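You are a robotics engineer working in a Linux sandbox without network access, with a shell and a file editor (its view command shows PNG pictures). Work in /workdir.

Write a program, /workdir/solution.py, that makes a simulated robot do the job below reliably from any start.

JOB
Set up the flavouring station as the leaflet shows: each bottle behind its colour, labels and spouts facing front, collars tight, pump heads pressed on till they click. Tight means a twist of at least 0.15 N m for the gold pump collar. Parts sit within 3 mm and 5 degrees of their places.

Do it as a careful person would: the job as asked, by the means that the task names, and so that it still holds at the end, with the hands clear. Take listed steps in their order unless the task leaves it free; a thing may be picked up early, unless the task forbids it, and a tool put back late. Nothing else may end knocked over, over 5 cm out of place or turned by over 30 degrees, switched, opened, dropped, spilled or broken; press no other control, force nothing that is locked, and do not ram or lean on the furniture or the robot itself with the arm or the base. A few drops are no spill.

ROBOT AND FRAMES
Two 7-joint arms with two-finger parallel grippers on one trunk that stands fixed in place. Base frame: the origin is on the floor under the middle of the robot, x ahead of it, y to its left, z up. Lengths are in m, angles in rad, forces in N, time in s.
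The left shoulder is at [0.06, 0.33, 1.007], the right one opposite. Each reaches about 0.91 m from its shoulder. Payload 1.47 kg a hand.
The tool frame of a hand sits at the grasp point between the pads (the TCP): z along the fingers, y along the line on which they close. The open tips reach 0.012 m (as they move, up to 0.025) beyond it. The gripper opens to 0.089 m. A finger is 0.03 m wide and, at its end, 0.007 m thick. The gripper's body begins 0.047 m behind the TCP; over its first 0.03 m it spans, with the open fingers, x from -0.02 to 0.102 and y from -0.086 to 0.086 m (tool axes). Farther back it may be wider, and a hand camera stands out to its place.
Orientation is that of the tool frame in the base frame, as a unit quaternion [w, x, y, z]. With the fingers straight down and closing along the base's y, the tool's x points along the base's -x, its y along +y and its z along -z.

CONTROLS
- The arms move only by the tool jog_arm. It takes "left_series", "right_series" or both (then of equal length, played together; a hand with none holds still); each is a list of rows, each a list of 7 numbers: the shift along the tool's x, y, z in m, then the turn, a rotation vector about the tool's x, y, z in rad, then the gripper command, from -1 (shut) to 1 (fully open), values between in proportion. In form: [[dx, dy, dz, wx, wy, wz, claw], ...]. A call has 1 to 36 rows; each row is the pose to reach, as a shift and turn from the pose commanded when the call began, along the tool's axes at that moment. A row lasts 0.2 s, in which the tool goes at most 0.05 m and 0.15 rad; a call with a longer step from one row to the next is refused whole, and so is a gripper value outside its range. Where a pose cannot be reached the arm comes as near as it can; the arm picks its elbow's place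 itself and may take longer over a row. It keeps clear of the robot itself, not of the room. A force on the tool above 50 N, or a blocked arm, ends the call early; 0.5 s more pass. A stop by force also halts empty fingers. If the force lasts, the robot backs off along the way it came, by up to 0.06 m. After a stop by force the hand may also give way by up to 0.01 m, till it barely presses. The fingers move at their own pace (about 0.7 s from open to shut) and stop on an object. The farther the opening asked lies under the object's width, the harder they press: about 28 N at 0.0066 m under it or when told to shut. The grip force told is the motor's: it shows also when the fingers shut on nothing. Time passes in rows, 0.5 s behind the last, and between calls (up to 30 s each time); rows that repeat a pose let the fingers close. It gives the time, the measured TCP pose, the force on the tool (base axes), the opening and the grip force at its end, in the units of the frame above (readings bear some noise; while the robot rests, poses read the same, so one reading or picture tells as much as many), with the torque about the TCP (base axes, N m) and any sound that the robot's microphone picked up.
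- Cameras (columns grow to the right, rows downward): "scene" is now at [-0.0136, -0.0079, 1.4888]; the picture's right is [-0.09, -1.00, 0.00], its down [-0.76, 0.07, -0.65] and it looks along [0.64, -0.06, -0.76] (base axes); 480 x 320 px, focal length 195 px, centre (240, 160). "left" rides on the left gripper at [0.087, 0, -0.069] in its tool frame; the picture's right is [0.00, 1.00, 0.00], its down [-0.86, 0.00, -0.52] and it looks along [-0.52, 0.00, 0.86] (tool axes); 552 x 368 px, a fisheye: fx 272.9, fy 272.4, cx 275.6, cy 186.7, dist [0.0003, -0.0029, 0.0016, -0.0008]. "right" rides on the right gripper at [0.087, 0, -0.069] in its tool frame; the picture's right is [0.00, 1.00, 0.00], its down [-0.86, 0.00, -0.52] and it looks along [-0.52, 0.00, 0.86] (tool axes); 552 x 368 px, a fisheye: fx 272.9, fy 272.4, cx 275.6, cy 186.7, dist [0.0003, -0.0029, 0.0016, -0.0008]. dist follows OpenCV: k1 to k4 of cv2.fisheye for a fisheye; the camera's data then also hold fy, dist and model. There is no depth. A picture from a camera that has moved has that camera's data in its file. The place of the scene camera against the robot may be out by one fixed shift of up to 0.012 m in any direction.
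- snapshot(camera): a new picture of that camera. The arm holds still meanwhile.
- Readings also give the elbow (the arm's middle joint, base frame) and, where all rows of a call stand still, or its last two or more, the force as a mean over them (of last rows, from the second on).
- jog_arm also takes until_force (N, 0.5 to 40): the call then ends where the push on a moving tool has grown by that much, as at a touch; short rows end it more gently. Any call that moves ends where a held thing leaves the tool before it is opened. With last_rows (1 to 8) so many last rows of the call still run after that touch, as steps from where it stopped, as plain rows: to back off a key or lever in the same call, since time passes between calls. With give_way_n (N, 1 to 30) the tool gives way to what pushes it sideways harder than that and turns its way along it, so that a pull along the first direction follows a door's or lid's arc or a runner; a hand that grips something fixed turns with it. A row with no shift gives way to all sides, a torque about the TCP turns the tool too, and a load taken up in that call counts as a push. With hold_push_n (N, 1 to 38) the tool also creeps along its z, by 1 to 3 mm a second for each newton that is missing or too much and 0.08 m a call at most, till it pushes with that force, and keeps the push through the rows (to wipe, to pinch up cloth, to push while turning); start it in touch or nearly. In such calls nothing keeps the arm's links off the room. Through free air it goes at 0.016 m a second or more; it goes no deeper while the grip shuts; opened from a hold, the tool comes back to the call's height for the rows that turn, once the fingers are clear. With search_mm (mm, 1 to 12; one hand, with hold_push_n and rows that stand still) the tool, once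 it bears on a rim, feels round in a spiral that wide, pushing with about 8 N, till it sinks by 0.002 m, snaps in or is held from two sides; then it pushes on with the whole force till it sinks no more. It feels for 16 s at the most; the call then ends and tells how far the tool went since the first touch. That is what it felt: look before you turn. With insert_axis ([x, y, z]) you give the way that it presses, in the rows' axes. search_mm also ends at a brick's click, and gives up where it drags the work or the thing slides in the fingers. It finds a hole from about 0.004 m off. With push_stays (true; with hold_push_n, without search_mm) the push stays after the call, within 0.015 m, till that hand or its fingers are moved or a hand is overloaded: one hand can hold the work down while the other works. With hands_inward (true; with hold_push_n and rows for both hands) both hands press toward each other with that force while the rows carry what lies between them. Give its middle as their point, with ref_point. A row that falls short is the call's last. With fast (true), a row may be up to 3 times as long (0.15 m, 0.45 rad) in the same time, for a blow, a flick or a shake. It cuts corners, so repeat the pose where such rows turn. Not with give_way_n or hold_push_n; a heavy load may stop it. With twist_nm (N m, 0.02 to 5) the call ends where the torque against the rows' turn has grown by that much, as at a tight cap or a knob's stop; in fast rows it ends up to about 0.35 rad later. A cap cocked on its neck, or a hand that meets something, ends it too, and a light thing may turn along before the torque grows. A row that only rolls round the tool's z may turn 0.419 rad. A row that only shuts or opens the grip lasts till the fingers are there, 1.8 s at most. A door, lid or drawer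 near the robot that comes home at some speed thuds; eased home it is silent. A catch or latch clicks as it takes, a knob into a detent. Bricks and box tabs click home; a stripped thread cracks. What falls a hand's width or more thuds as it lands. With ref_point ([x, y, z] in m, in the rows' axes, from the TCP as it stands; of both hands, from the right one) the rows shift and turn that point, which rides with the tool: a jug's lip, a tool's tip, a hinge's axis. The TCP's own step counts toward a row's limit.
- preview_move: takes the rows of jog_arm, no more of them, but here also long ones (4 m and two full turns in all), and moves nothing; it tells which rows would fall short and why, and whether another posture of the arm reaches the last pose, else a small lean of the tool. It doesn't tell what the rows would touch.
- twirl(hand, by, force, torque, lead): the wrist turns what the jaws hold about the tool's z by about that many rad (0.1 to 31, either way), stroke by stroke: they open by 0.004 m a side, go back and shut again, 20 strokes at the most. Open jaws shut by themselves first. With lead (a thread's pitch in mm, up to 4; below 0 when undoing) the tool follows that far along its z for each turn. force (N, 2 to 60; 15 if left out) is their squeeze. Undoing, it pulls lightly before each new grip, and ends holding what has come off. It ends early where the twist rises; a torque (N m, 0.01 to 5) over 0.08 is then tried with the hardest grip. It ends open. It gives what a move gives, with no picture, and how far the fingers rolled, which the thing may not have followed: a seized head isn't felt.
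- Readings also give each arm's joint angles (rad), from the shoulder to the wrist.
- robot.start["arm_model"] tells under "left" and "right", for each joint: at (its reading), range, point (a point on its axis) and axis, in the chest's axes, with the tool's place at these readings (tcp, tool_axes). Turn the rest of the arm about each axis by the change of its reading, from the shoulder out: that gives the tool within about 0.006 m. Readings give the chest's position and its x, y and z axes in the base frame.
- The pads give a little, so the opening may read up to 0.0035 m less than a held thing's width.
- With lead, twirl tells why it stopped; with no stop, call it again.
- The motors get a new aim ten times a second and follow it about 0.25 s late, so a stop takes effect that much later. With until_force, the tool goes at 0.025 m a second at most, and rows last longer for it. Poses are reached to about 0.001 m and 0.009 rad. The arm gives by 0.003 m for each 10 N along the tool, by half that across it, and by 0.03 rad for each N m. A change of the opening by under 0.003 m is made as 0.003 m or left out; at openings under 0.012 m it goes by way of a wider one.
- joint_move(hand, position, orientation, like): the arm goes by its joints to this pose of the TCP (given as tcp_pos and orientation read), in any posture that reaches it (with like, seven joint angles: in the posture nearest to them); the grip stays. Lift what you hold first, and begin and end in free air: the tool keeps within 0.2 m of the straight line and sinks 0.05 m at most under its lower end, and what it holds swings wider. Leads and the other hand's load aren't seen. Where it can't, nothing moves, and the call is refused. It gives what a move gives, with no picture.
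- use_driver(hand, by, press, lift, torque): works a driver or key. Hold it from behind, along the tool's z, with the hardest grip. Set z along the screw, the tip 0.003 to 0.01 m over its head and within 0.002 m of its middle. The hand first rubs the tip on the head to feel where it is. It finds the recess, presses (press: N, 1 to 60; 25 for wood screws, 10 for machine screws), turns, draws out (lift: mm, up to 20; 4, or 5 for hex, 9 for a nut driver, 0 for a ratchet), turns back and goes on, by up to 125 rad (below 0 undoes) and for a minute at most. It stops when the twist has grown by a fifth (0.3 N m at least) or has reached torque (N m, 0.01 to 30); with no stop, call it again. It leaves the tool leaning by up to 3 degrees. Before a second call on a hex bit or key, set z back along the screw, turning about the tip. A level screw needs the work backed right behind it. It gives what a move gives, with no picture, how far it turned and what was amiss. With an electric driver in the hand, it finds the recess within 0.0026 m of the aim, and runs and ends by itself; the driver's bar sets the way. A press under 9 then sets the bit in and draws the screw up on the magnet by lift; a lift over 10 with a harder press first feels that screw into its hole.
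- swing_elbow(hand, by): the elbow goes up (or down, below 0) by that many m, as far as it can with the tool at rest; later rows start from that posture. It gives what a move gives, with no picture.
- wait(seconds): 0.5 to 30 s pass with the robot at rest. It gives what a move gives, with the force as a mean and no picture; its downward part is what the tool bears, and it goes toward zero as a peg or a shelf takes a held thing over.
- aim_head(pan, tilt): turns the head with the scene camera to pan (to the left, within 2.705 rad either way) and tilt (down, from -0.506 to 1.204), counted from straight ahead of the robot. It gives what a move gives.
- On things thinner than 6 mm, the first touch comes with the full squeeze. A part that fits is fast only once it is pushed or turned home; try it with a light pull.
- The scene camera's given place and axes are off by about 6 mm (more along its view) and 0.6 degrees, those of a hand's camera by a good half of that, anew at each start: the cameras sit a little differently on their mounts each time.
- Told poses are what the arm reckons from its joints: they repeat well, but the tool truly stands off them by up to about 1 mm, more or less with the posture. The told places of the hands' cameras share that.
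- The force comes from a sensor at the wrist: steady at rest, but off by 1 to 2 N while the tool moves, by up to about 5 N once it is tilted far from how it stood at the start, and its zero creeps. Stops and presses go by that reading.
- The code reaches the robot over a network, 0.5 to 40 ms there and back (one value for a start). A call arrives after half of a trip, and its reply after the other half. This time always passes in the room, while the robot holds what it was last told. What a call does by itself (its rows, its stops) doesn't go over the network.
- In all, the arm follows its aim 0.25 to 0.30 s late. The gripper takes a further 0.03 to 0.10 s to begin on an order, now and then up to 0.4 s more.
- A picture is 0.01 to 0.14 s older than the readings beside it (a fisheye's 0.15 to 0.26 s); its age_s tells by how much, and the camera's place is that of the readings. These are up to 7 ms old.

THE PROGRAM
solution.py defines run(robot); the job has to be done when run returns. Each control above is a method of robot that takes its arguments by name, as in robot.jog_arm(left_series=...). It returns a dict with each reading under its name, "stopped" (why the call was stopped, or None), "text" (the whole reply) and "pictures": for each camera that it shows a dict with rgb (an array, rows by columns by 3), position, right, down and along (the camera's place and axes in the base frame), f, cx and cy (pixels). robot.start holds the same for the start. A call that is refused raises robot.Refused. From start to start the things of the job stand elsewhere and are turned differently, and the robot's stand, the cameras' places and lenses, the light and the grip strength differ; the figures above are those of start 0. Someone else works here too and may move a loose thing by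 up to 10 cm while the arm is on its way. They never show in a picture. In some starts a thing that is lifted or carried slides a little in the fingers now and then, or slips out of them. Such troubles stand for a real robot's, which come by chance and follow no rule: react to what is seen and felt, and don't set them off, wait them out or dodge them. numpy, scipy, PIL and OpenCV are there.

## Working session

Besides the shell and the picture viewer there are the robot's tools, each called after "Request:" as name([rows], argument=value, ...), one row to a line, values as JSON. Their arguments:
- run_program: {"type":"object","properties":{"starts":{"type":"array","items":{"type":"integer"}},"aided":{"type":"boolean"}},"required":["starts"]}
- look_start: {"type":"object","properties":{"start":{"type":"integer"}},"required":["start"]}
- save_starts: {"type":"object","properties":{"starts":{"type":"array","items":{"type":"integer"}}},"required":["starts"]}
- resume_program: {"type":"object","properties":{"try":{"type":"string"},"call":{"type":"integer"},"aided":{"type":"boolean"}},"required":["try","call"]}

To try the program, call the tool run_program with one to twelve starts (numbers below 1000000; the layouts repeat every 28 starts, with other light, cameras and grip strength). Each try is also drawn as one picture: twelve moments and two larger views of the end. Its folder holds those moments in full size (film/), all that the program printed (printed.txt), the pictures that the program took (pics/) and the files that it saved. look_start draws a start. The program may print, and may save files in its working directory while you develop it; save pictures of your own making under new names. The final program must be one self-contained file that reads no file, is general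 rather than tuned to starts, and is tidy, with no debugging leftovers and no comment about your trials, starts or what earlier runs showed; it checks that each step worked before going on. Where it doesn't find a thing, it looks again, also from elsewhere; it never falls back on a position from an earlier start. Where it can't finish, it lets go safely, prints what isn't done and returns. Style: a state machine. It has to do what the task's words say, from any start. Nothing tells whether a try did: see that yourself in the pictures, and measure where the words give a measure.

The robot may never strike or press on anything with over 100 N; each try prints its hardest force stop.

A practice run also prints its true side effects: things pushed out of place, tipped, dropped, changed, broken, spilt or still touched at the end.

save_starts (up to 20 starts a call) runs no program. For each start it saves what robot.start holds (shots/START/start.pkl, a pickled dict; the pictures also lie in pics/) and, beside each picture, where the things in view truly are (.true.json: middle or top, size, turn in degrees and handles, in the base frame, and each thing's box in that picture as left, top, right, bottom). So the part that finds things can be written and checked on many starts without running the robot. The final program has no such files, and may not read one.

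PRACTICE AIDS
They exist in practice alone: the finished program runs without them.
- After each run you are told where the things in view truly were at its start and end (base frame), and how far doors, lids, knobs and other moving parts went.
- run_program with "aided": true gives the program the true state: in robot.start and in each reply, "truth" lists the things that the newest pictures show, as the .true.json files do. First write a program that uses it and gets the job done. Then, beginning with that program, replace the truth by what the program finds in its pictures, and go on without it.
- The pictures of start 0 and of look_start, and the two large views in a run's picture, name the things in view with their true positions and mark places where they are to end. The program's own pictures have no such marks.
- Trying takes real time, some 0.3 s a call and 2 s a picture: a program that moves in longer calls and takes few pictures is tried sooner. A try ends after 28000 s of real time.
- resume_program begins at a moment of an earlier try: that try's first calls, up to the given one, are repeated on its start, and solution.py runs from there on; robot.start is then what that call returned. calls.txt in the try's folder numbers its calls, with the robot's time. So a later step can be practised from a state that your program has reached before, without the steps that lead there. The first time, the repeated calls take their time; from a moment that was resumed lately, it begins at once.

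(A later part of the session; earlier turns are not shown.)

```bash
cd /workdir && cp -r src v/src_run022 && ./mk.sh && wc -l solution.py src/*.py && tail -30 solution.py && cat mk.sh build.sh
```

```text
  1986 solution.py
   171 src/p1_geometry.py
   123 src/p2_shapes.py
   366 src/p3_vision.py
   276 src/p4_arm.py
   231 src/p5_plan.py
   744 src/p6_job.py
  3897 total
        if name == 'takes_stem': _log('  takes', r, 'height %.1f' % (s.height() * 1e3))
        if name == 'see_stand' and s.holding: _log('  carried', _cmp(s.part.kind.name, s.part.kind.solids, s.held))
        if name == 'see_target': _log('  target', (s.target - s.seat(s.step))[:3, 3] * 1e3, _cmp('pump', PUMP.solids, shifted(s.seat((PUMP, s.step[1])), (s.target - s.seat(s.step))[:3, 3])) if s.step[0] in (COLLAR, HEAD) else '')
        if name == 'locate': _log('  part', s.part.kind.name, _cmp(s.part.kind.name, s.part.kind.solids, s.part.frame), s.arm.name, 'tilt %.0f yaw %.0f' % (np.arccos(-s.grip[2, 2]) / DEG, np.arctan2(*ahead(s.grip)[1::-1]) / DEG))
        if name == 'close_in': _log('  seen', _cmp(s.part.kind.name, s.part.kind.solids, s.part.frame))
        if name == 'grasp' and s.holding and _ST['truth']: s.arm.snapshot(); _log('  lifted', _cmp(s.part.kind.name, s.part.kind.solids, s.held))
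        if name == 'inspect': _log('  inspected', a[1] * 1e3, 'share %.2f' % r[0], 'at', carry(inverse(s.stand), carry(r[1], a[0].patch[2] * MM * UP)) * 1e3, 'z', (r[1][:3, 2] * 100).round(), 'x', (r[1][:3, 0] * 100).round(), _cmp(a[0].name, a[0].solids, r[1]))
        if name == 'lay_down': _log('  laid', 'lean %.0f heading %.0f foot %.1f' % (lean(s.held) / DEG, heading(s.held) / DEG, 1e3 * (foot(s.part.kind.solids, s.held) - s.stand[2, 3])))
        if name == 'tighten': _log('  turned %.0f' % (s.part.turned / DEG))
        if name in ('insert', 'tuck'): _log('  height %.1f' % (s.height() * 1e3))
        if name == 'verify': _log('  placed', s.step[0].name, _cmp(s.step[0].name, s.step[0].solids, s.seat(s.step)))
        if _tm.process_time() - t > 3: _log('  cpu', name, round(_tm.process_time() - t, 1))
        return r
    g.__name__ = name; setattr(Station, name, g)
for _n in 'find_stand calibrate choose locate close_in grasp bring tuck regrip insert tighten press release finish see_stand note_stand check_stand survey dip takes_stem push see_target verify recover give_up seek judge pick_up clasp inspect lay_down look_twice'.split():
    if hasattr(Station, _n): _wrap(_n)
_fit = fit
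def fit(view, solids, *a, **k):
    r = _fit(view, solids, *a, **k)
    if _ST['state'] in ('see_stand', 'see_target', 'locate', 'close_in', 'verify'): _log('  share %.2f' % r[0])
    return r
_regrasp = choose_regrasp
def choose_regrasp(arms, kind, frame, *a):
    r = arm, take, land, width, settled = _regrasp(arms, kind, frame, *a); d = lambda T: 'yaw %.0f tilt %.0f' % (np.arctan2(*ahead(T)[1::-1]) / DEG, np.arctan2(T[:3, 2] @ ahead(T), -T[2, 2]) / DEG); L = land @ inverse(take) @ settled
    _log('  plan', arm.name, 'w', width, d(take), '->', d(land), 'lean %.0f heading %.0f' % (lean(L) / DEG, heading(L) / DEG)); return r
def run(robot):
    S = _ST['S'] = globals().get('Drill', Station)(_Proxy(robot))
    try: S.run()
    except Exception: _log(_tb.format_exc()); _print(_tb.format_exc()[-600:])
    finally: [_pk.dump(_PICS[i:i + 60], open('pics%d.pkl' % (i // 60), 'wb')) for i in range(0, len(_PICS), 60)]; _print('done', len(S.done), 'of', len(STEPS), 'clock', _ST['clock'])
#!/bin/sh
cd /workdir && ./build.sh && cat sol.py hooks.py > solution.py && python3 -c "import solution"
#!/bin/sh
cd /workdir && cat src/p[0-9]*.py > ${1:-sol.py}
```

Request:
run_program(starts=[112,113,114,115,116,117,118,119,120,121,122,123])

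```text
start 112: the program ran to its end; ended at 1672 s after 1061 calls; force stops 0; side effects: none; picture: runs/022_start112/film.png
truly, at the start (base frame, m): oak syrup stand middle [0.64, -0.095, 0.773], turned -90.0 degrees; square caramel bottle middle [0.617, 0.324, 0.816], turned -90.0 degrees; square mint bottle middle [0.617, 0.248, 0.816], turned -90.0 degrees; square cherry bottle middle [0.617, 0.172, 0.816], turned -90.0 degrees; square blueberry bottle middle [0.617, 0.096, 0.816], turned -90.0 degrees; dip tube pump middle [0.625, -0.295, 0.829], turned -90.0 degrees; dip tube pump middle [0.625, -0.365, 0.829], turned -90.0 degrees; dip tube pump middle [0.625, -0.435, 0.829], turned -90.0 degrees; dip tube pump middle [0.625, -0.505, 0.829], turned -90.0 degrees; black drip pan middle [0.555, -0.4, 0.762], turned -90.0 degrees; steel drip grate middle [0.477, -0.4, 0.773], turned -90.0 degrees; gold pump collar middle [0.545, 0.324, 0.764], turned -90.0 degrees; gold pump collar middle [0.545, 0.248, 0.764], turned -90.0 degrees; gold pump collar middle [0.545, 0.172, 0.764], turned -90.0 degrees; gold pump collar middle [0.545, 0.096, 0.764], turned -90.0 degrees; black pump head middle [0.478, 0.324, 0.765], turned -90.0 degrees
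truly, at the end (base frame, m): oak syrup stand middle [0.64, -0.095, 0.773], turned -90.0 degrees; square caramel bottle middle [0.678, 0.003, 0.824], turned -90.0 degrees; square mint bottle middle [0.678, -0.063, 0.824], turned -90.0 degrees; square cherry bottle middle [0.677, -0.128, 0.824], turned -90.0 degrees; square blueberry bottle middle [0.678, -0.194, 0.824], turned -91.0 degrees; dip tube pump middle [0.678, 0.003, 0.849], turned -65.0 degrees; dip tube pump middle [0.677, -0.062, 0.849], turned -61.0 degrees; dip tube pump middle [0.677, -0.128, 0.849], turned -59.0 degrees; dip tube pump middle [0.678, -0.194, 0.849], turned -66.0 degrees; black drip pan middle [0.607, -0.095, 0.77], turned -90.0 degrees; steel drip grate middle [0.607, -0.096, 0.778], turned -90.0 degrees; gold pump collar middle [0.678, 0.003, 0.882], turned -127.0 degrees; gold pump collar middle [0.678, -0.063, 0.882], turned -128.0 degrees; gold pump collar middle [0.677, -0.128, 0.882], turned -123.0 degrees; gold pump collar middle [0.678, -0.194, 0.882], turned -127.0 degrees; black pump head middle [0.657, 0.002, 0.926], turned -89.0 degrees
641 close_in: the collar has been moved
done 18 of 18 clock 1672.0

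start 113: the program ran to its end; ended at 1608 s after 1014 calls; force stops 0; side effects: none; picture: runs/022_start113/film.png
truly, at the start (base frame, m): oak syrup stand middle [0.64, 0.055, 0.773], turned -90.0 degrees; square caramel bottle middle [0.593, 0.499, 0.816], turned -89.0 degrees; square mint bottle middle [0.594, 0.423, 0.816], turned -89.0 degrees; square cherry bottle middle [0.595, 0.347, 0.816], turned -89.0 degrees; square blueberry bottle middle [0.597, 0.271, 0.816], turned -89.0 degrees; dip tube pump middle [0.606, -0.154, 0.829], turned -88.0 degrees; dip tube pump middle [0.609, -0.224, 0.829], turned -88.0 degrees; dip tube pump middle [0.612, -0.294, 0.829], turned -88.0 degrees; dip tube pump middle [0.615, -0.364, 0.829], turned -88.0 degrees; black drip pan middle [0.54, -0.262, 0.762], turned -88.0 degrees; steel drip grate middle [0.462, -0.265, 0.773], turned -88.0 degrees; gold pump collar middle [0.521, 0.498, 0.764], turned -89.0 degrees; gold pump collar middle [0.522, 0.422, 0.764], turned -89.0 degrees; gold pump collar middle [0.523, 0.346, 0.764], turned -89.0 degrees; gold pump collar middle [0.525, 0.27, 0.764], turned -89.0 degrees; black pump head middle [0.454, 0.497, 0.765], turned -89.0 degrees
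truly, at the end (base frame, m): oak syrup stand middle [0.64, 0.055, 0.773], turned -90.0 degrees; square caramel bottle middle [0.677, 0.154, 0.824], turned -90.0 degrees; square mint bottle middle [0.678, 0.087, 0.824], turned -90.0 degrees; square cherry bottle middle [0.678, 0.021, 0.824], turned -90.0 degrees; square blueberry bottle middle [0.677, -0.044, 0.824], turned -90.0 degrees; dip tube pump middle [0.678, 0.154, 0.849], turned -58.0 degrees; dip tube pump middle [0.678, 0.088, 0.849], turned -61.0 degrees; dip tube pump middle [0.678, 0.022, 0.849], turned -62.0 degrees; dip tube pump middle [0.677, -0.044, 0.849], turned -58.0 degrees; black drip pan middle [0.607, 0.056, 0.77], turned -90.0 degrees; steel drip grate middle [0.606, 0.057, 0.778], turned -90.0 degrees; gold pump collar middle [0.677, 0.154, 0.882], turned -131.0 degrees; gold pump collar middle [0.678, 0.087, 0.882], turned -127.0 degrees; gold pump collar middle [0.678, 0.021, 0.882], turned -121.0 degrees; gold pump collar middle [0.677, -0.044, 0.882], turned -121.0 degrees; black pump head middle [0.656, 0.155, 0.925], turned -91.0 degrees
done 18 of 18 clock 1608.2

start 114: the program ran to its end; ended at 1618 s after 1067 calls; force stops 0; side effects: none; picture: runs/022_start114/film.png
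truly, at the start (base frame, m): oak syrup stand middle [0.64, -0.095, 0.773], turned -90.0 degrees; square caramel bottle middle [0.598, 0.353, 0.816], turned -86.0 degrees; square mint bottle middle [0.604, 0.277, 0.816], turned -86.0 degrees; square cherry bottle middle [0.609, 0.201, 0.816], turned -86.0 degrees; square blueberry bottle middle [0.614, 0.125, 0.816], turned -86.0 degrees; dip tube pump middle [0.603, -0.302, 0.829], turned -87.0 degrees; dip tube pump middle [0.607, -0.371, 0.829], turned -87.0 degrees; dip tube pump middle [0.611, -0.441, 0.829], turned -87.0 degrees; dip tube pump middle [0.615, -0.511, 0.829], turned -87.0 degrees; black drip pan middle [0.539, -0.41, 0.762], turned -87.0 degrees; steel drip grate middle [0.461, -0.414, 0.773], turned -87.0 degrees; gold pump collar middle [0.527, 0.348, 0.764], turned -86.0 degrees; gold pump collar middle [0.532, 0.272, 0.764], turned -86.0 degrees; gold pump collar middle [0.537, 0.196, 0.764], turned -86.0 degrees; gold pump collar middle [0.542, 0.12, 0.764], turned -86.0 degrees; black pump head middle [0.459, 0.343, 0.765], turned -86.0 degrees
truly, at the end (base frame, m): oak syrup stand middle [0.64, -0.095, 0.773], turned -90.0 degrees; square caramel bottle middle [0.678, 0.004, 0.824], turned -91.0 degrees; square mint bottle middle [0.678, -0.063, 0.824], turned -90.0 degrees; square cherry bottle middle [0.677, -0.128, 0.824], turned -91.0 degrees; square blueberry bottle middle [0.677, -0.194, 0.824], turned -90.0 degrees; dip tube pump middle [0.678, 0.003, 0.849], turned -66.0 degrees; dip tube pump middle [0.678, -0.062, 0.849], turned -57.0 degrees; dip tube pump middle [0.677, -0.128, 0.849], turned -58.0 degrees; dip tube pump middle [0.677, -0.194, 0.849], turned -59.0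 degrees; black drip pan middle [0.607, -0.094, 0.77], turned -90.0 degrees; steel drip grate middle [0.606, -0.093, 0.778], turned -90.0 degrees; gold pump collar middle [0.678, 0.004, 0.882], turned -126.0 degrees; gold pump collar middle [0.678, -0.063, 0.882], turned -129.0 degrees; gold pump collar middle [0.677, -0.128, 0.882], turned -125.0 degrees; gold pump collar middle [0.677, -0.194, 0.882], turned -130.0 degrees; black pump head middle [0.656, 0.003, 0.926], turned -89.0 degrees
done 18 of 18 clock 1618.5

start 115: the program ran to its end; ended at 1760 s after 1160 calls; force stops 0; side effects: none; picture: runs/022_start115/film.png
truly, at the start (base frame, m): oak syrup stand middle [0.74, 0.055, 0.773], turned -90.0 degrees; square caramel bottle middle [0.717, 0.474, 0.816], turned -90.0 degrees; square mint bottle middle [0.717, 0.398, 0.816], turned -90.0 degrees; square cherry bottle middle [0.717, 0.322, 0.816], turned -90.0 degrees; square blueberry bottle middle [0.717, 0.246, 0.816], turned -90.0 degrees; dip tube pump middle [0.723, -0.191, 0.829], turned -91.0 degrees; dip tube pump middle [0.721, -0.261, 0.829], turned -91.0 degrees; dip tube pump middle [0.719, -0.331, 0.829], turned -91.0 degrees; dip tube pump middle [0.717, -0.401, 0.829], turned -91.0 degrees; black drip pan middle [0.65, -0.295, 0.762], turned -91.0 degrees; steel drip grate middle [0.572, -0.293, 0.773], turned -91.0 degrees; gold pump collar middle [0.645, 0.474, 0.764], turned -90.0 degrees; gold pump collar middle [0.645, 0.398, 0.764], turned -90.0 degrees; gold pump collar middle [0.645, 0.322, 0.764], turned -90.0 degrees; gold pump collar middle [0.645, 0.246, 0.764], turned -90.0 degrees; black pump head middle [0.578, 0.474, 0.765], turned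 -90.0 degrees
truly, at the end (base frame, m): oak syrup stand middle [0.74, 0.055, 0.773], turned -90.0 degrees; square caramel bottle middle [0.778, 0.154, 0.824], turned -90.0 degrees; square mint bottle middle [0.778, 0.088, 0.824], turned -90.0 degrees; square cherry bottle middle [0.777, 0.022, 0.824], turned -90.0 degrees; square blueberry bottle middle [0.778, -0.044, 0.824], turned -90.0 degrees; dip tube pump middle [0.778, 0.154, 0.849], turned -62.0 degrees; dip tube pump middle [0.778, 0.088, 0.849], turned -70.0 degrees; dip tube pump middle [0.777, 0.021, 0.849], turned -68.0 degrees; dip tube pump middle [0.778, -0.044, 0.849], turned -65.0 degrees; black drip pan middle [0.707, 0.056, 0.77], turned -90.0 degrees; steel drip grate middle [0.708, 0.057, 0.778], turned -90.0 degrees; gold pump collar middle [0.778, 0.154, 0.882], turned -126.0 degrees; gold pump collar middle [0.778, 0.088, 0.882], turned -122.0 degrees; gold pump collar middle [0.777, 0.022, 0.882], turned -119.0 degrees; gold pump collar middle [0.778, -0.044, 0.882], turned -106.0 degrees; black pump head middle [0.757, 0.154, 0.925], turned -90.0 degrees
done 18 of 18 clock 1759.9

start 116: the program ran to its end; ended at 1632 s after 1009 calls; force stops 0; side effects: none; picture: runs/022_start116/film.png
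truly, at the start (base frame, m): oak syrup stand middle [0.64, 0.055, 0.773], turned -90.0 degrees; square caramel bottle middle [0.617, 0.474, 0.816], turned -90.0 degrees; square mint bottle middle [0.617, 0.398, 0.816], turned -90.0 degrees; square cherry bottle middle [0.617, 0.322, 0.816], turned -90.0 degrees; square blueberry bottle middle [0.617, 0.246, 0.816], turned -90.0 degrees; dip tube pump middle [0.625, -0.145, 0.829], turned -90.0 degrees; dip tube pump middle [0.625, -0.215, 0.829], turned -90.0 degrees; dip tube pump middle [0.625, -0.285, 0.829], turned -90.0 degrees; dip tube pump middle [0.625, -0.355, 0.829], turned -90.0 degrees; black drip pan middle [0.555, -0.25, 0.762], turned -90.0 degrees; steel drip grate middle [0.477, -0.25, 0.773], turned -90.0 degrees; gold pump collar middle [0.545, 0.474, 0.764], turned -90.0 degrees; gold pump collar middle [0.545, 0.398, 0.764], turned -90.0 degrees; gold pump collar middle [0.545, 0.322, 0.764], turned -90.0 degrees; gold pump collar middle [0.545, 0.246, 0.764], turned -90.0 degrees; black pump head middle [0.478, 0.474, 0.765], turned -90.0 degrees
truly, at the end (base frame, m): oak syrup stand middle [0.64, 0.055, 0.773], turned -90.0 degrees; square caramel bottle middle [0.678, 0.153, 0.824], turned -90.0 degrees; square mint bottle middle [0.677, 0.088, 0.824], turned -90.0 degrees; square cherry bottle middle [0.677, 0.022, 0.824], turned -90.0 degrees; square blueberry bottle middle [0.678, -0.045, 0.824], turned -90.0 degrees; dip tube pump middle [0.678, 0.153, 0.849], turned -65.0 degrees; dip tube pump middle [0.677, 0.089, 0.849], turned -66.0 degrees; dip tube pump middle [0.677, 0.022, 0.849], turned -68.0 degrees; dip tube pump middle [0.678, -0.045, 0.849], turned -59.0 degrees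; black drip pan middle [0.607, 0.056, 0.77], turned -90.0 degrees; steel drip grate middle [0.606, 0.057, 0.778], turned -90.0 degrees; gold pump collar middle [0.678, 0.153, 0.882], turned -128.0 degrees; gold pump collar middle [0.677, 0.088, 0.882], turned -128.0 degrees; gold pump collar middle [0.677, 0.022, 0.882], turned -121.0 degrees; gold pump collar middle [0.678, -0.045, 0.882], turned -126.0 degrees; black pump head middle [0.657, 0.153, 0.926], turned -90.0 degrees
done 18 of 18 clock 1631.5

start 117: the program ran to its end; ended at 1596 s after 1026 calls; force stops 0; side effects: none; picture: runs/022_start117/film.png
truly, at the start (base frame, m): oak syrup stand middle [0.69, 0.105, 0.773], turned -90.0 degrees; square caramel bottle middle [0.667, 0.524, 0.816], turned -90.0 degrees; square mint bottle middle [0.667, 0.448, 0.816], turned -90.0 degrees; square cherry bottle middle [0.667, 0.372, 0.816], turned -90.0 degrees; square blueberry bottle middle [0.667, 0.296, 0.816], turned -90.0 degrees; dip tube pump middle [0.674, -0.097, 0.829], turned -90.0 degrees; dip tube pump middle [0.674, -0.167, 0.829], turned -90.0 degrees; dip tube pump middle [0.674, -0.237, 0.829], turned -90.0 degrees; dip tube pump middle [0.673, -0.307, 0.829], turned -90.0 degrees; black drip pan middle [0.604, -0.202, 0.762], turned -90.0 degrees; steel drip grate middle [0.526, -0.201, 0.773], turned -90.0 degrees; gold pump collar middle [0.595, 0.524, 0.764], turned -90.0 degrees; gold pump collar middle [0.595, 0.448, 0.764], turned -90.0 degrees; gold pump collar middle [0.595, 0.372, 0.764], turned -90.0 degrees; gold pump collar middle [0.595, 0.296, 0.764], turned -90.0 degrees; black pump head middle [0.528, 0.524, 0.765], turned -90.0 degrees
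truly, at the end (base frame, m): oak syrup stand middle [0.689, 0.105, 0.773], turned -90.0 degrees; square caramel bottle middle [0.727, 0.204, 0.824], turned -90.0 degrees; square mint bottle middle [0.727, 0.138, 0.824], turned -91.0 degrees; square cherry bottle middle [0.726, 0.072, 0.824], turned -90.0 degrees; square blueberry bottle middle [0.726, 0.006, 0.824], turned -90.0 degrees; dip tube pump middle [0.727, 0.203, 0.849], turned -66.0 degrees; dip tube pump middle [0.727, 0.138, 0.849], turned -66.0 degrees; dip tube pump middle [0.726, 0.071, 0.849], turned -70.0 degrees; dip tube pump middle [0.726, 0.005, 0.849], turned -63.0 degrees; black drip pan middle [0.656, 0.106, 0.77], turned -90.0 degrees; steel drip grate middle [0.656, 0.107, 0.778], turned -90.0 degrees; gold pump collar middle [0.727, 0.204, 0.882], turned -127.0 degrees; gold pump collar middle [0.727, 0.138, 0.882], turned -122.0 degrees; gold pump collar middle [0.726, 0.072, 0.882], turned -122.0 degrees; gold pump collar middle [0.726, 0.006, 0.882], turned -114.0 degrees; black pump head middle [0.706, 0.203, 0.926], turned -91.0 degrees
done 18 of 18 clock 1596.4

start 118: the program ran to its end; ended at 1749 s after 1173 calls; force stops 0; side effects: none; picture: runs/022_start118/film.png
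truly, at the start (base frame, m): oak syrup stand middle [0.74, 0.055, 0.773], turned -90.0 degrees; square caramel bottle middle [0.717, 0.474, 0.816], turned -90.0 degrees; square mint bottle middle [0.717, 0.398, 0.816], turned -90.0 degrees; square cherry bottle middle [0.717, 0.322, 0.816], turned -90.0 degrees; square blueberry bottle middle [0.717, 0.246, 0.816], turned -90.0 degrees; dip tube pump middle [0.716, -0.172, 0.829], turned -92.0 degrees; dip tube pump middle [0.714, -0.242, 0.829], turned -92.0 degrees; dip tube pump middle [0.711, -0.312, 0.829], turned -92.0 degrees; dip tube pump middle [0.708, -0.382, 0.829], turned -92.0 degrees; black drip pan middle [0.642, -0.274, 0.762], turned -92.0 degrees; steel drip grate middle [0.564, -0.271, 0.773], turned -92.0 degrees; gold pump collar middle [0.645, 0.474, 0.764], turned -90.0 degrees; gold pump collar middle [0.645, 0.398, 0.764], turned -90.0 degrees; gold pump collar middle [0.645, 0.322, 0.764], turned -90.0 degrees; gold pump collar middle [0.645, 0.246, 0.764], turned -90.0 degrees; black pump head middle [0.578, 0.474, 0.765], turned -90.0 degrees
truly, at the end (base frame, m): oak syrup stand middle [0.74, 0.055, 0.773], turned -90.0 degrees; square caramel bottle middle [0.778, 0.154, 0.824], turned -90.0 degrees; square mint bottle middle [0.778, 0.087, 0.824], turned -90.0 degrees; square cherry bottle middle [0.778, 0.021, 0.824], turned -90.0 degrees; square blueberry bottle middle [0.777, -0.044, 0.824], turned -91.0 degrees; dip tube pump middle [0.778, 0.153, 0.849], turned -68.0 degrees; dip tube pump middle [0.778, 0.087, 0.849], turned -72.0 degrees; dip tube pump middle [0.778, 0.021, 0.849], turned -70.0 degrees; dip tube pump middle [0.777, -0.045, 0.849], turned -69.0 degrees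; black drip pan middle [0.707, 0.056, 0.77], turned -90.0 degrees; steel drip grate middle [0.708, 0.056, 0.778], turned -90.0 degrees; gold pump collar middle [0.778, 0.154, 0.882], turned -127.0 degrees; gold pump collar middle [0.778, 0.087, 0.882], turned -122.0 degrees; gold pump collar middle [0.778, 0.021, 0.882], turned -116.0 degrees; gold pump collar middle [0.777, -0.044, 0.882], turned -107.0 degrees; black pump head middle [0.757, 0.154, 0.926], turned -91.0 degrees
done 18 of 18 clock 1749.2

start 119: the program ran to its end; ended at 1912 s after 1255 calls; force stops 0; side effects: none; picture: runs/022_start119/film.png
truly, at the start (base frame, m): oak syrup stand middle [0.74, 0.005, 0.773], turned -90.0 degrees; square caramel bottle middle [0.714, 0.423, 0.816], turned -92.0 degrees; square mint bottle middle [0.712, 0.347, 0.816], turned -92.0 degrees; square cherry bottle middle [0.709, 0.272, 0.816], turned -92.0 degrees; square blueberry bottle middle [0.706, 0.196, 0.816], turned -92.0 degrees; dip tube pump middle [0.725, -0.195, 0.829], turned -90.0 degrees; dip tube pump middle [0.725, -0.265, 0.829], turned -90.0 degrees; dip tube pump middle [0.725, -0.335, 0.829], turned -90.0 degrees; dip tube pump middle [0.725, -0.405, 0.829], turned -90.0 degrees; black drip pan middle [0.655, -0.3, 0.762], turned -90.0 degrees; steel drip grate middle [0.538, -0.224, 0.768], turned 85.0 degrees; gold pump collar middle [0.642, 0.426, 0.764], turned -92.0 degrees; gold pump collar middle [0.64, 0.35, 0.764], turned -92.0 degrees; gold pump collar middle [0.637, 0.274, 0.764], turned -92.0 degrees; gold pump collar middle [0.634, 0.198, 0.764], turned -92.0 degrees; black pump head middle [0.575, 0.428, 0.765], turned -92.0 degrees
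truly, at the end (base frame, m): oak syrup stand middle [0.74, 0.005, 0.773], turned -90.0 degrees; square caramel bottle middle [0.778, 0.103, 0.824], turned -90.0 degrees; square mint bottle middle [0.778, 0.037, 0.824], turned -90.0 degrees; square cherry bottle middle [0.778, -0.029, 0.824], turned -90.0 degrees; square blueberry bottle middle [0.778, -0.095, 0.824], turned -90.0 degrees; dip tube pump middle [0.778, 0.103, 0.849], turned -68.0 degrees; dip tube pump middle [0.778, 0.037, 0.849], turned -75.0 degrees; dip tube pump middle [0.778, -0.028, 0.849], turned -67.0 degrees; dip tube pump middle [0.778, -0.095, 0.849], turned -62.0 degrees; black drip pan middle [0.707, 0.006, 0.77], turned -90.0 degrees; steel drip grate middle [0.706, 0.007, 0.778], turned 90.0 degrees; gold pump collar middle [0.778, 0.103, 0.882], turned -130.0 degrees; gold pump collar middle [0.778, 0.037, 0.882], turned -120.0 degrees; gold pump collar middle [0.778, -0.029, 0.882], turned -115.0 degrees; gold pump collar middle [0.778, -0.095, 0.882], turned -104.0 degrees; black pump head middle [0.756, 0.103, 0.926], turned -90.0 degrees
done 18 of 18 clock 1912.1

start 120: the program ran to its end; ended at 1604 s after 1020 calls; force stops 0; side effects: none; picture: runs/022_start120/film.png
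truly, at the start (base frame, m): oak syrup stand middle [0.64, 0.005, 0.773], turned -90.0 degrees; square caramel bottle middle [0.615, 0.432, 0.816], turned -91.0 degrees; square mint bottle middle [0.614, 0.356, 0.816], turned -91.0 degrees; square cherry bottle middle [0.612, 0.28, 0.816], turned -91.0 degrees; square blueberry bottle middle [0.611, 0.204, 0.816], turned -91.0 degrees; dip tube pump middle [0.603, -0.204, 0.829], turned -90.0 degrees; dip tube pump middle [0.603, -0.274, 0.829], turned -90.0 degrees; dip tube pump middle [0.602, -0.344, 0.829], turned -90.0 degrees; dip tube pump middle [0.602, -0.414, 0.829], turned -90.0 degrees; black drip pan middle [0.533, -0.309, 0.762], turned -90.0 degrees; steel drip grate middle [0.455, -0.308, 0.773], turned -90.0 degrees; gold pump collar middle [0.543, 0.433, 0.764], turned -91.0 degrees; gold pump collar middle [0.542, 0.357, 0.764], turned -91.0 degrees; gold pump collar middle [0.54, 0.281, 0.764], turned -91.0 degrees; gold pump collar middle [0.539, 0.205, 0.764], turned -91.0 degrees; black pump head middle [0.476, 0.434, 0.765], turned -91.0 degrees
truly, at the end (base frame, m): oak syrup stand middle [0.64, 0.005, 0.773], turned -90.0 degrees; square caramel bottle middle [0.678, 0.103, 0.824], turned -90.0 degrees; square mint bottle middle [0.678, 0.037, 0.824], turned -91.0 degrees; square cherry bottle middle [0.677, -0.029, 0.824], turned -90.0 degrees; square blueberry bottle middle [0.677, -0.094, 0.824], turned -90.0 degrees; dip tube pump middle [0.678, 0.103, 0.849], turned -72.0 degrees; dip tube pump middle [0.678, 0.037, 0.849], turned -67.0 degrees; dip tube pump middle [0.677, -0.029, 0.849], turned -66.0 degrees; dip tube pump middle [0.677, -0.095, 0.849], turned -60.0 degrees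; black drip pan middle [0.607, 0.006, 0.77], turned -90.0 degrees; steel drip grate middle [0.606, 0.007, 0.778], turned -90.0 degrees; gold pump collar middle [0.678, 0.103, 0.882], turned -129.0 degrees; gold pump collar middle [0.678, 0.037, 0.882], turned -130.0 degrees; gold pump collar middle [0.677, -0.029, 0.882], turned -129.0 degrees; gold pump collar middle [0.677, -0.094, 0.882], turned -123.0 degrees; black pump head middle [0.657, 0.103, 0.926], turned -90.0 degrees
done 18 of 18 clock 1604.4

start 121: the program ran to its end; ended at 1705 s after 1102 calls; force stops 0; side effects: none; picture: runs/022_start121/film.png
truly, at the start (base frame, m): oak syrup stand middle [0.64, 0.055, 0.773], turned -90.0 degrees; square caramel bottle middle [0.602, 0.481, 0.816], turned -88.0 degrees; square mint bottle middle [0.604, 0.405, 0.816], turned -88.0 degrees; square cherry bottle middle [0.606, 0.329, 0.816], turned -88.0 degrees; square blueberry bottle middle [0.609, 0.253, 0.816], turned -88.0 degrees; dip tube pump middle [0.62, -0.161, 0.829], turned -89.0 degrees; dip tube pump middle [0.621, -0.231, 0.829], turned -89.0 degrees; dip tube pump middle [0.623, -0.301, 0.829], turned -89.0 degrees; dip tube pump middle [0.624, -0.371, 0.829], turned -89.0 degrees; black drip pan middle [0.552, -0.267, 0.762], turned -89.0 degrees; steel drip grate middle [0.474, -0.268, 0.773], turned -89.0 degrees; gold pump collar middle [0.53, 0.479, 0.764], turned -88.0 degrees; gold pump collar middle [0.532, 0.403, 0.764], turned -88.0 degrees; gold pump collar middle [0.534, 0.327, 0.764], turned -88.0 degrees; gold pump collar middle [0.537, 0.251, 0.764], turned -88.0 degrees; black pump head middle [0.462, 0.477, 0.765], turned -88.0 degrees
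truly, at the end (base frame, m): oak syrup stand middle [0.639, 0.055, 0.773], turned -90.0 degrees; square caramel bottle middle [0.678, 0.153, 0.824], turned -90.0 degrees; square mint bottle middle [0.678, 0.087, 0.824], turned -90.0 degrees; square cherry bottle middle [0.677, 0.021, 0.824], turned -91.0 degrees; square blueberry bottle middle [0.677, -0.045, 0.824], turned -90.0 degrees; dip tube pump middle [0.678, 0.154, 0.849], turned -59.0 degrees; dip tube pump middle [0.678, 0.087, 0.849], turned -66.0 degrees; dip tube pump middle [0.677, 0.021, 0.849], turned -67.0 degrees; dip tube pump middle [0.678, -0.045, 0.849], turned -59.0 degrees; black drip pan middle [0.607, 0.056, 0.77], turned -90.0 degrees; steel drip grate middle [0.607, 0.057, 0.778], turned -90.0 degrees; gold pump collar middle [0.678, 0.153, 0.882], turned -132.0 degrees; gold pump collar middle [0.678, 0.087, 0.882], turned -129.0 degrees; gold pump collar middle [0.677, 0.021, 0.882], turned -122.0 degrees; gold pump collar middle [0.677, -0.045, 0.882], turned -118.0 degrees; black pump head middle [0.656, 0.154, 0.926], turned -90.0 degrees
done 18 of 18 clock 1705.3

start 122: the program ran to its end; ended at 1722 s after 1134 calls; force stops 0; side effects: none; picture: runs/022_start122/film.png
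truly, at the start (base frame, m): oak syrup stand middle [0.74, 0.105, 0.773], turned -90.0 degrees; square caramel bottle middle [0.707, 0.548, 0.816], turned -90.0 degrees; square mint bottle middle [0.707, 0.472, 0.816], turned -90.0 degrees; square cherry bottle middle [0.707, 0.396, 0.816], turned -90.0 degrees; square blueberry bottle middle [0.708, 0.32, 0.816], turned -90.0 degrees; dip tube pump middle [0.725, -0.095, 0.829], turned -90.0 degrees; dip tube pump middle [0.725, -0.165, 0.829], turned -90.0 degrees; dip tube pump middle [0.725, -0.235, 0.829], turned -90.0 degrees; dip tube pump middle [0.725, -0.305, 0.829], turned -90.0 degrees; black drip pan middle [0.655, -0.2, 0.762], turned -90.0 degrees; steel drip grate middle [0.566, -0.041, 0.774], turned -104.0 degrees; gold pump collar middle [0.635, 0.547, 0.764], turned -90.0 degrees; gold pump collar middle [0.635, 0.471, 0.764], turned -90.0 degrees; gold pump collar middle [0.635, 0.395, 0.764], turned -90.0 degrees; gold pump collar middle [0.636, 0.319, 0.764], turned -90.0 degrees; black pump head middle [0.567, 0.547, 0.765], turned -90.0 degrees
truly, at the end (base frame, m): oak syrup stand middle [0.74, 0.105, 0.773], turned -90.0 degrees; square caramel bottle middle [0.778, 0.203, 0.824], turned -90.0 degrees; square mint bottle middle [0.778, 0.137, 0.824], turned -90.0 degrees; square cherry bottle middle [0.778, 0.071, 0.824], turned -90.0 degrees; square blueberry bottle middle [0.778, 0.005, 0.824], turned -90.0 degrees; dip tube pump middle [0.778, 0.204, 0.849], turned -65.0 degrees; dip tube pump middle [0.777, 0.137, 0.849], turned -68.0 degrees; dip tube pump middle [0.778, 0.072, 0.849], turned -73.0 degrees; dip tube pump middle [0.778, 0.006, 0.849], turned -66.0 degrees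; black drip pan middle [0.707, 0.104, 0.77], turned -90.0 degrees; steel drip grate middle [0.706, 0.103, 0.778], turned -90.0 degrees; gold pump collar middle [0.778, 0.203, 0.882], turned -127.0 degrees; gold pump collar middle [0.778, 0.137, 0.882], turned -127.0 degrees; gold pump collar middle [0.778, 0.071, 0.882], turned -121.0 degrees; gold pump collar middle [0.778, 0.005, 0.882], turned -114.0 degrees; black pump head middle [0.756, 0.204, 0.925], turned -90.0 degrees
done 18 of 18 clock 1721.9

start 123: the program ran to its end; ended at 1767 s after 1159 calls; force stops 0; side effects: none; picture: runs/022_start123/film.png
truly, at the start (base frame, m): oak syrup stand middle [0.69, -0.045, 0.773], turned -90.0 degrees; square caramel bottle middle [0.646, 0.389, 0.816], turned -87.0 degrees; square mint bottle middle [0.651, 0.314, 0.816], turned -87.0 degrees; square cherry bottle middle [0.655, 0.238, 0.816], turned -87.0 degrees; square blueberry bottle middle [0.659, 0.162, 0.816], turned -87.0 degrees; dip tube pump middle [0.675, -0.245, 0.829], turned -90.0 degrees; dip tube pump middle [0.675, -0.315, 0.829], turned -90.0 degrees; dip tube pump middle [0.675, -0.385, 0.829], turned -90.0 degrees; dip tube pump middle [0.675, -0.455, 0.829], turned -90.0 degrees; black drip pan middle [0.605, -0.35, 0.762], turned -90.0 degrees; steel drip grate middle [0.527, -0.35, 0.773], turned -90.0 degrees; gold pump collar middle [0.574, 0.386, 0.764], turned -87.0 degrees; gold pump collar middle [0.579, 0.31, 0.764], turned -87.0 degrees; gold pump collar middle [0.583, 0.234, 0.764], turned -87.0 degrees; gold pump collar middle [0.587, 0.158, 0.764], turned -87.0 degrees; black pump head middle [0.507, 0.382, 0.765], turned -87.0 degrees
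truly, at the end (base frame, m): oak syrup stand middle [0.689, -0.045, 0.773], turned -90.0 degrees; square caramel bottle middle [0.728, 0.054, 0.824], turned -90.0 degrees; square mint bottle middle [0.727, -0.012, 0.824], turned -90.0 degrees; square cherry bottle middle [0.727, -0.078, 0.824], turned -90.0 degrees; square blueberry bottle middle [0.727, -0.144, 0.824], turned -90.0 degrees; dip tube pump middle [0.727, 0.053, 0.849], turned -73.0 degrees; dip tube pump middle [0.728, -0.012, 0.849], turned -65.0 degrees; dip tube pump middle [0.727, -0.079, 0.849], turned -64.0 degrees; dip tube pump middle [0.727, -0.145, 0.849], turned -66.0 degrees; black drip pan middle [0.657, -0.044, 0.77], turned -90.0 degrees; steel drip grate middle [0.658, -0.043, 0.778], turned -90.0 degrees; gold pump collar middle [0.728, 0.054, 0.882], turned -121.0 degrees; gold pump collar middle [0.727, -0.012, 0.882], turned -114.0 degrees; gold pump collar middle [0.727, -0.078, 0.882], turned -104.0 degrees; gold pump collar middle [0.727, -0.144, 0.882], turned -127.0 degrees; black pump head middle [0.706, 0.053, 0.926], turned -90.0 degrees
done 18 of 18 clock 1767.3
```

```bash
cd /workdir && for s in 112 113 114 115 116 117 118 119 120 121 122 123; do echo "== $s"; cat runs/022_start$s/printed.txt | head -20; done; ls runs/022_start112
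```

```text
== 112
641 close_in: the collar has been moved
done 18 of 18 clock 1672.0
== 113
done 18 of 18 clock 1608.2
== 114
done 18 of 18 clock 1618.5
== 115
done 18 of 18 clock 1759.9
== 116
done 18 of 18 clock 1631.5
== 117
done 18 of 18 clock 1596.4
== 118
done 18 of 18 clock 1749.2
== 119
done 18 of 18 clock 1912.1
== 120
done 18 of 18 clock 1604.4
== 121
done 18 of 18 clock 1705.3
== 122
done 18 of 18 clock 1721.9
== 123
done 18 of 18 clock 1767.3
calls.txt
film
film.png
log.txt
pics
pics0.pkl
pics1.pkl
printed.txt
solution.py
```

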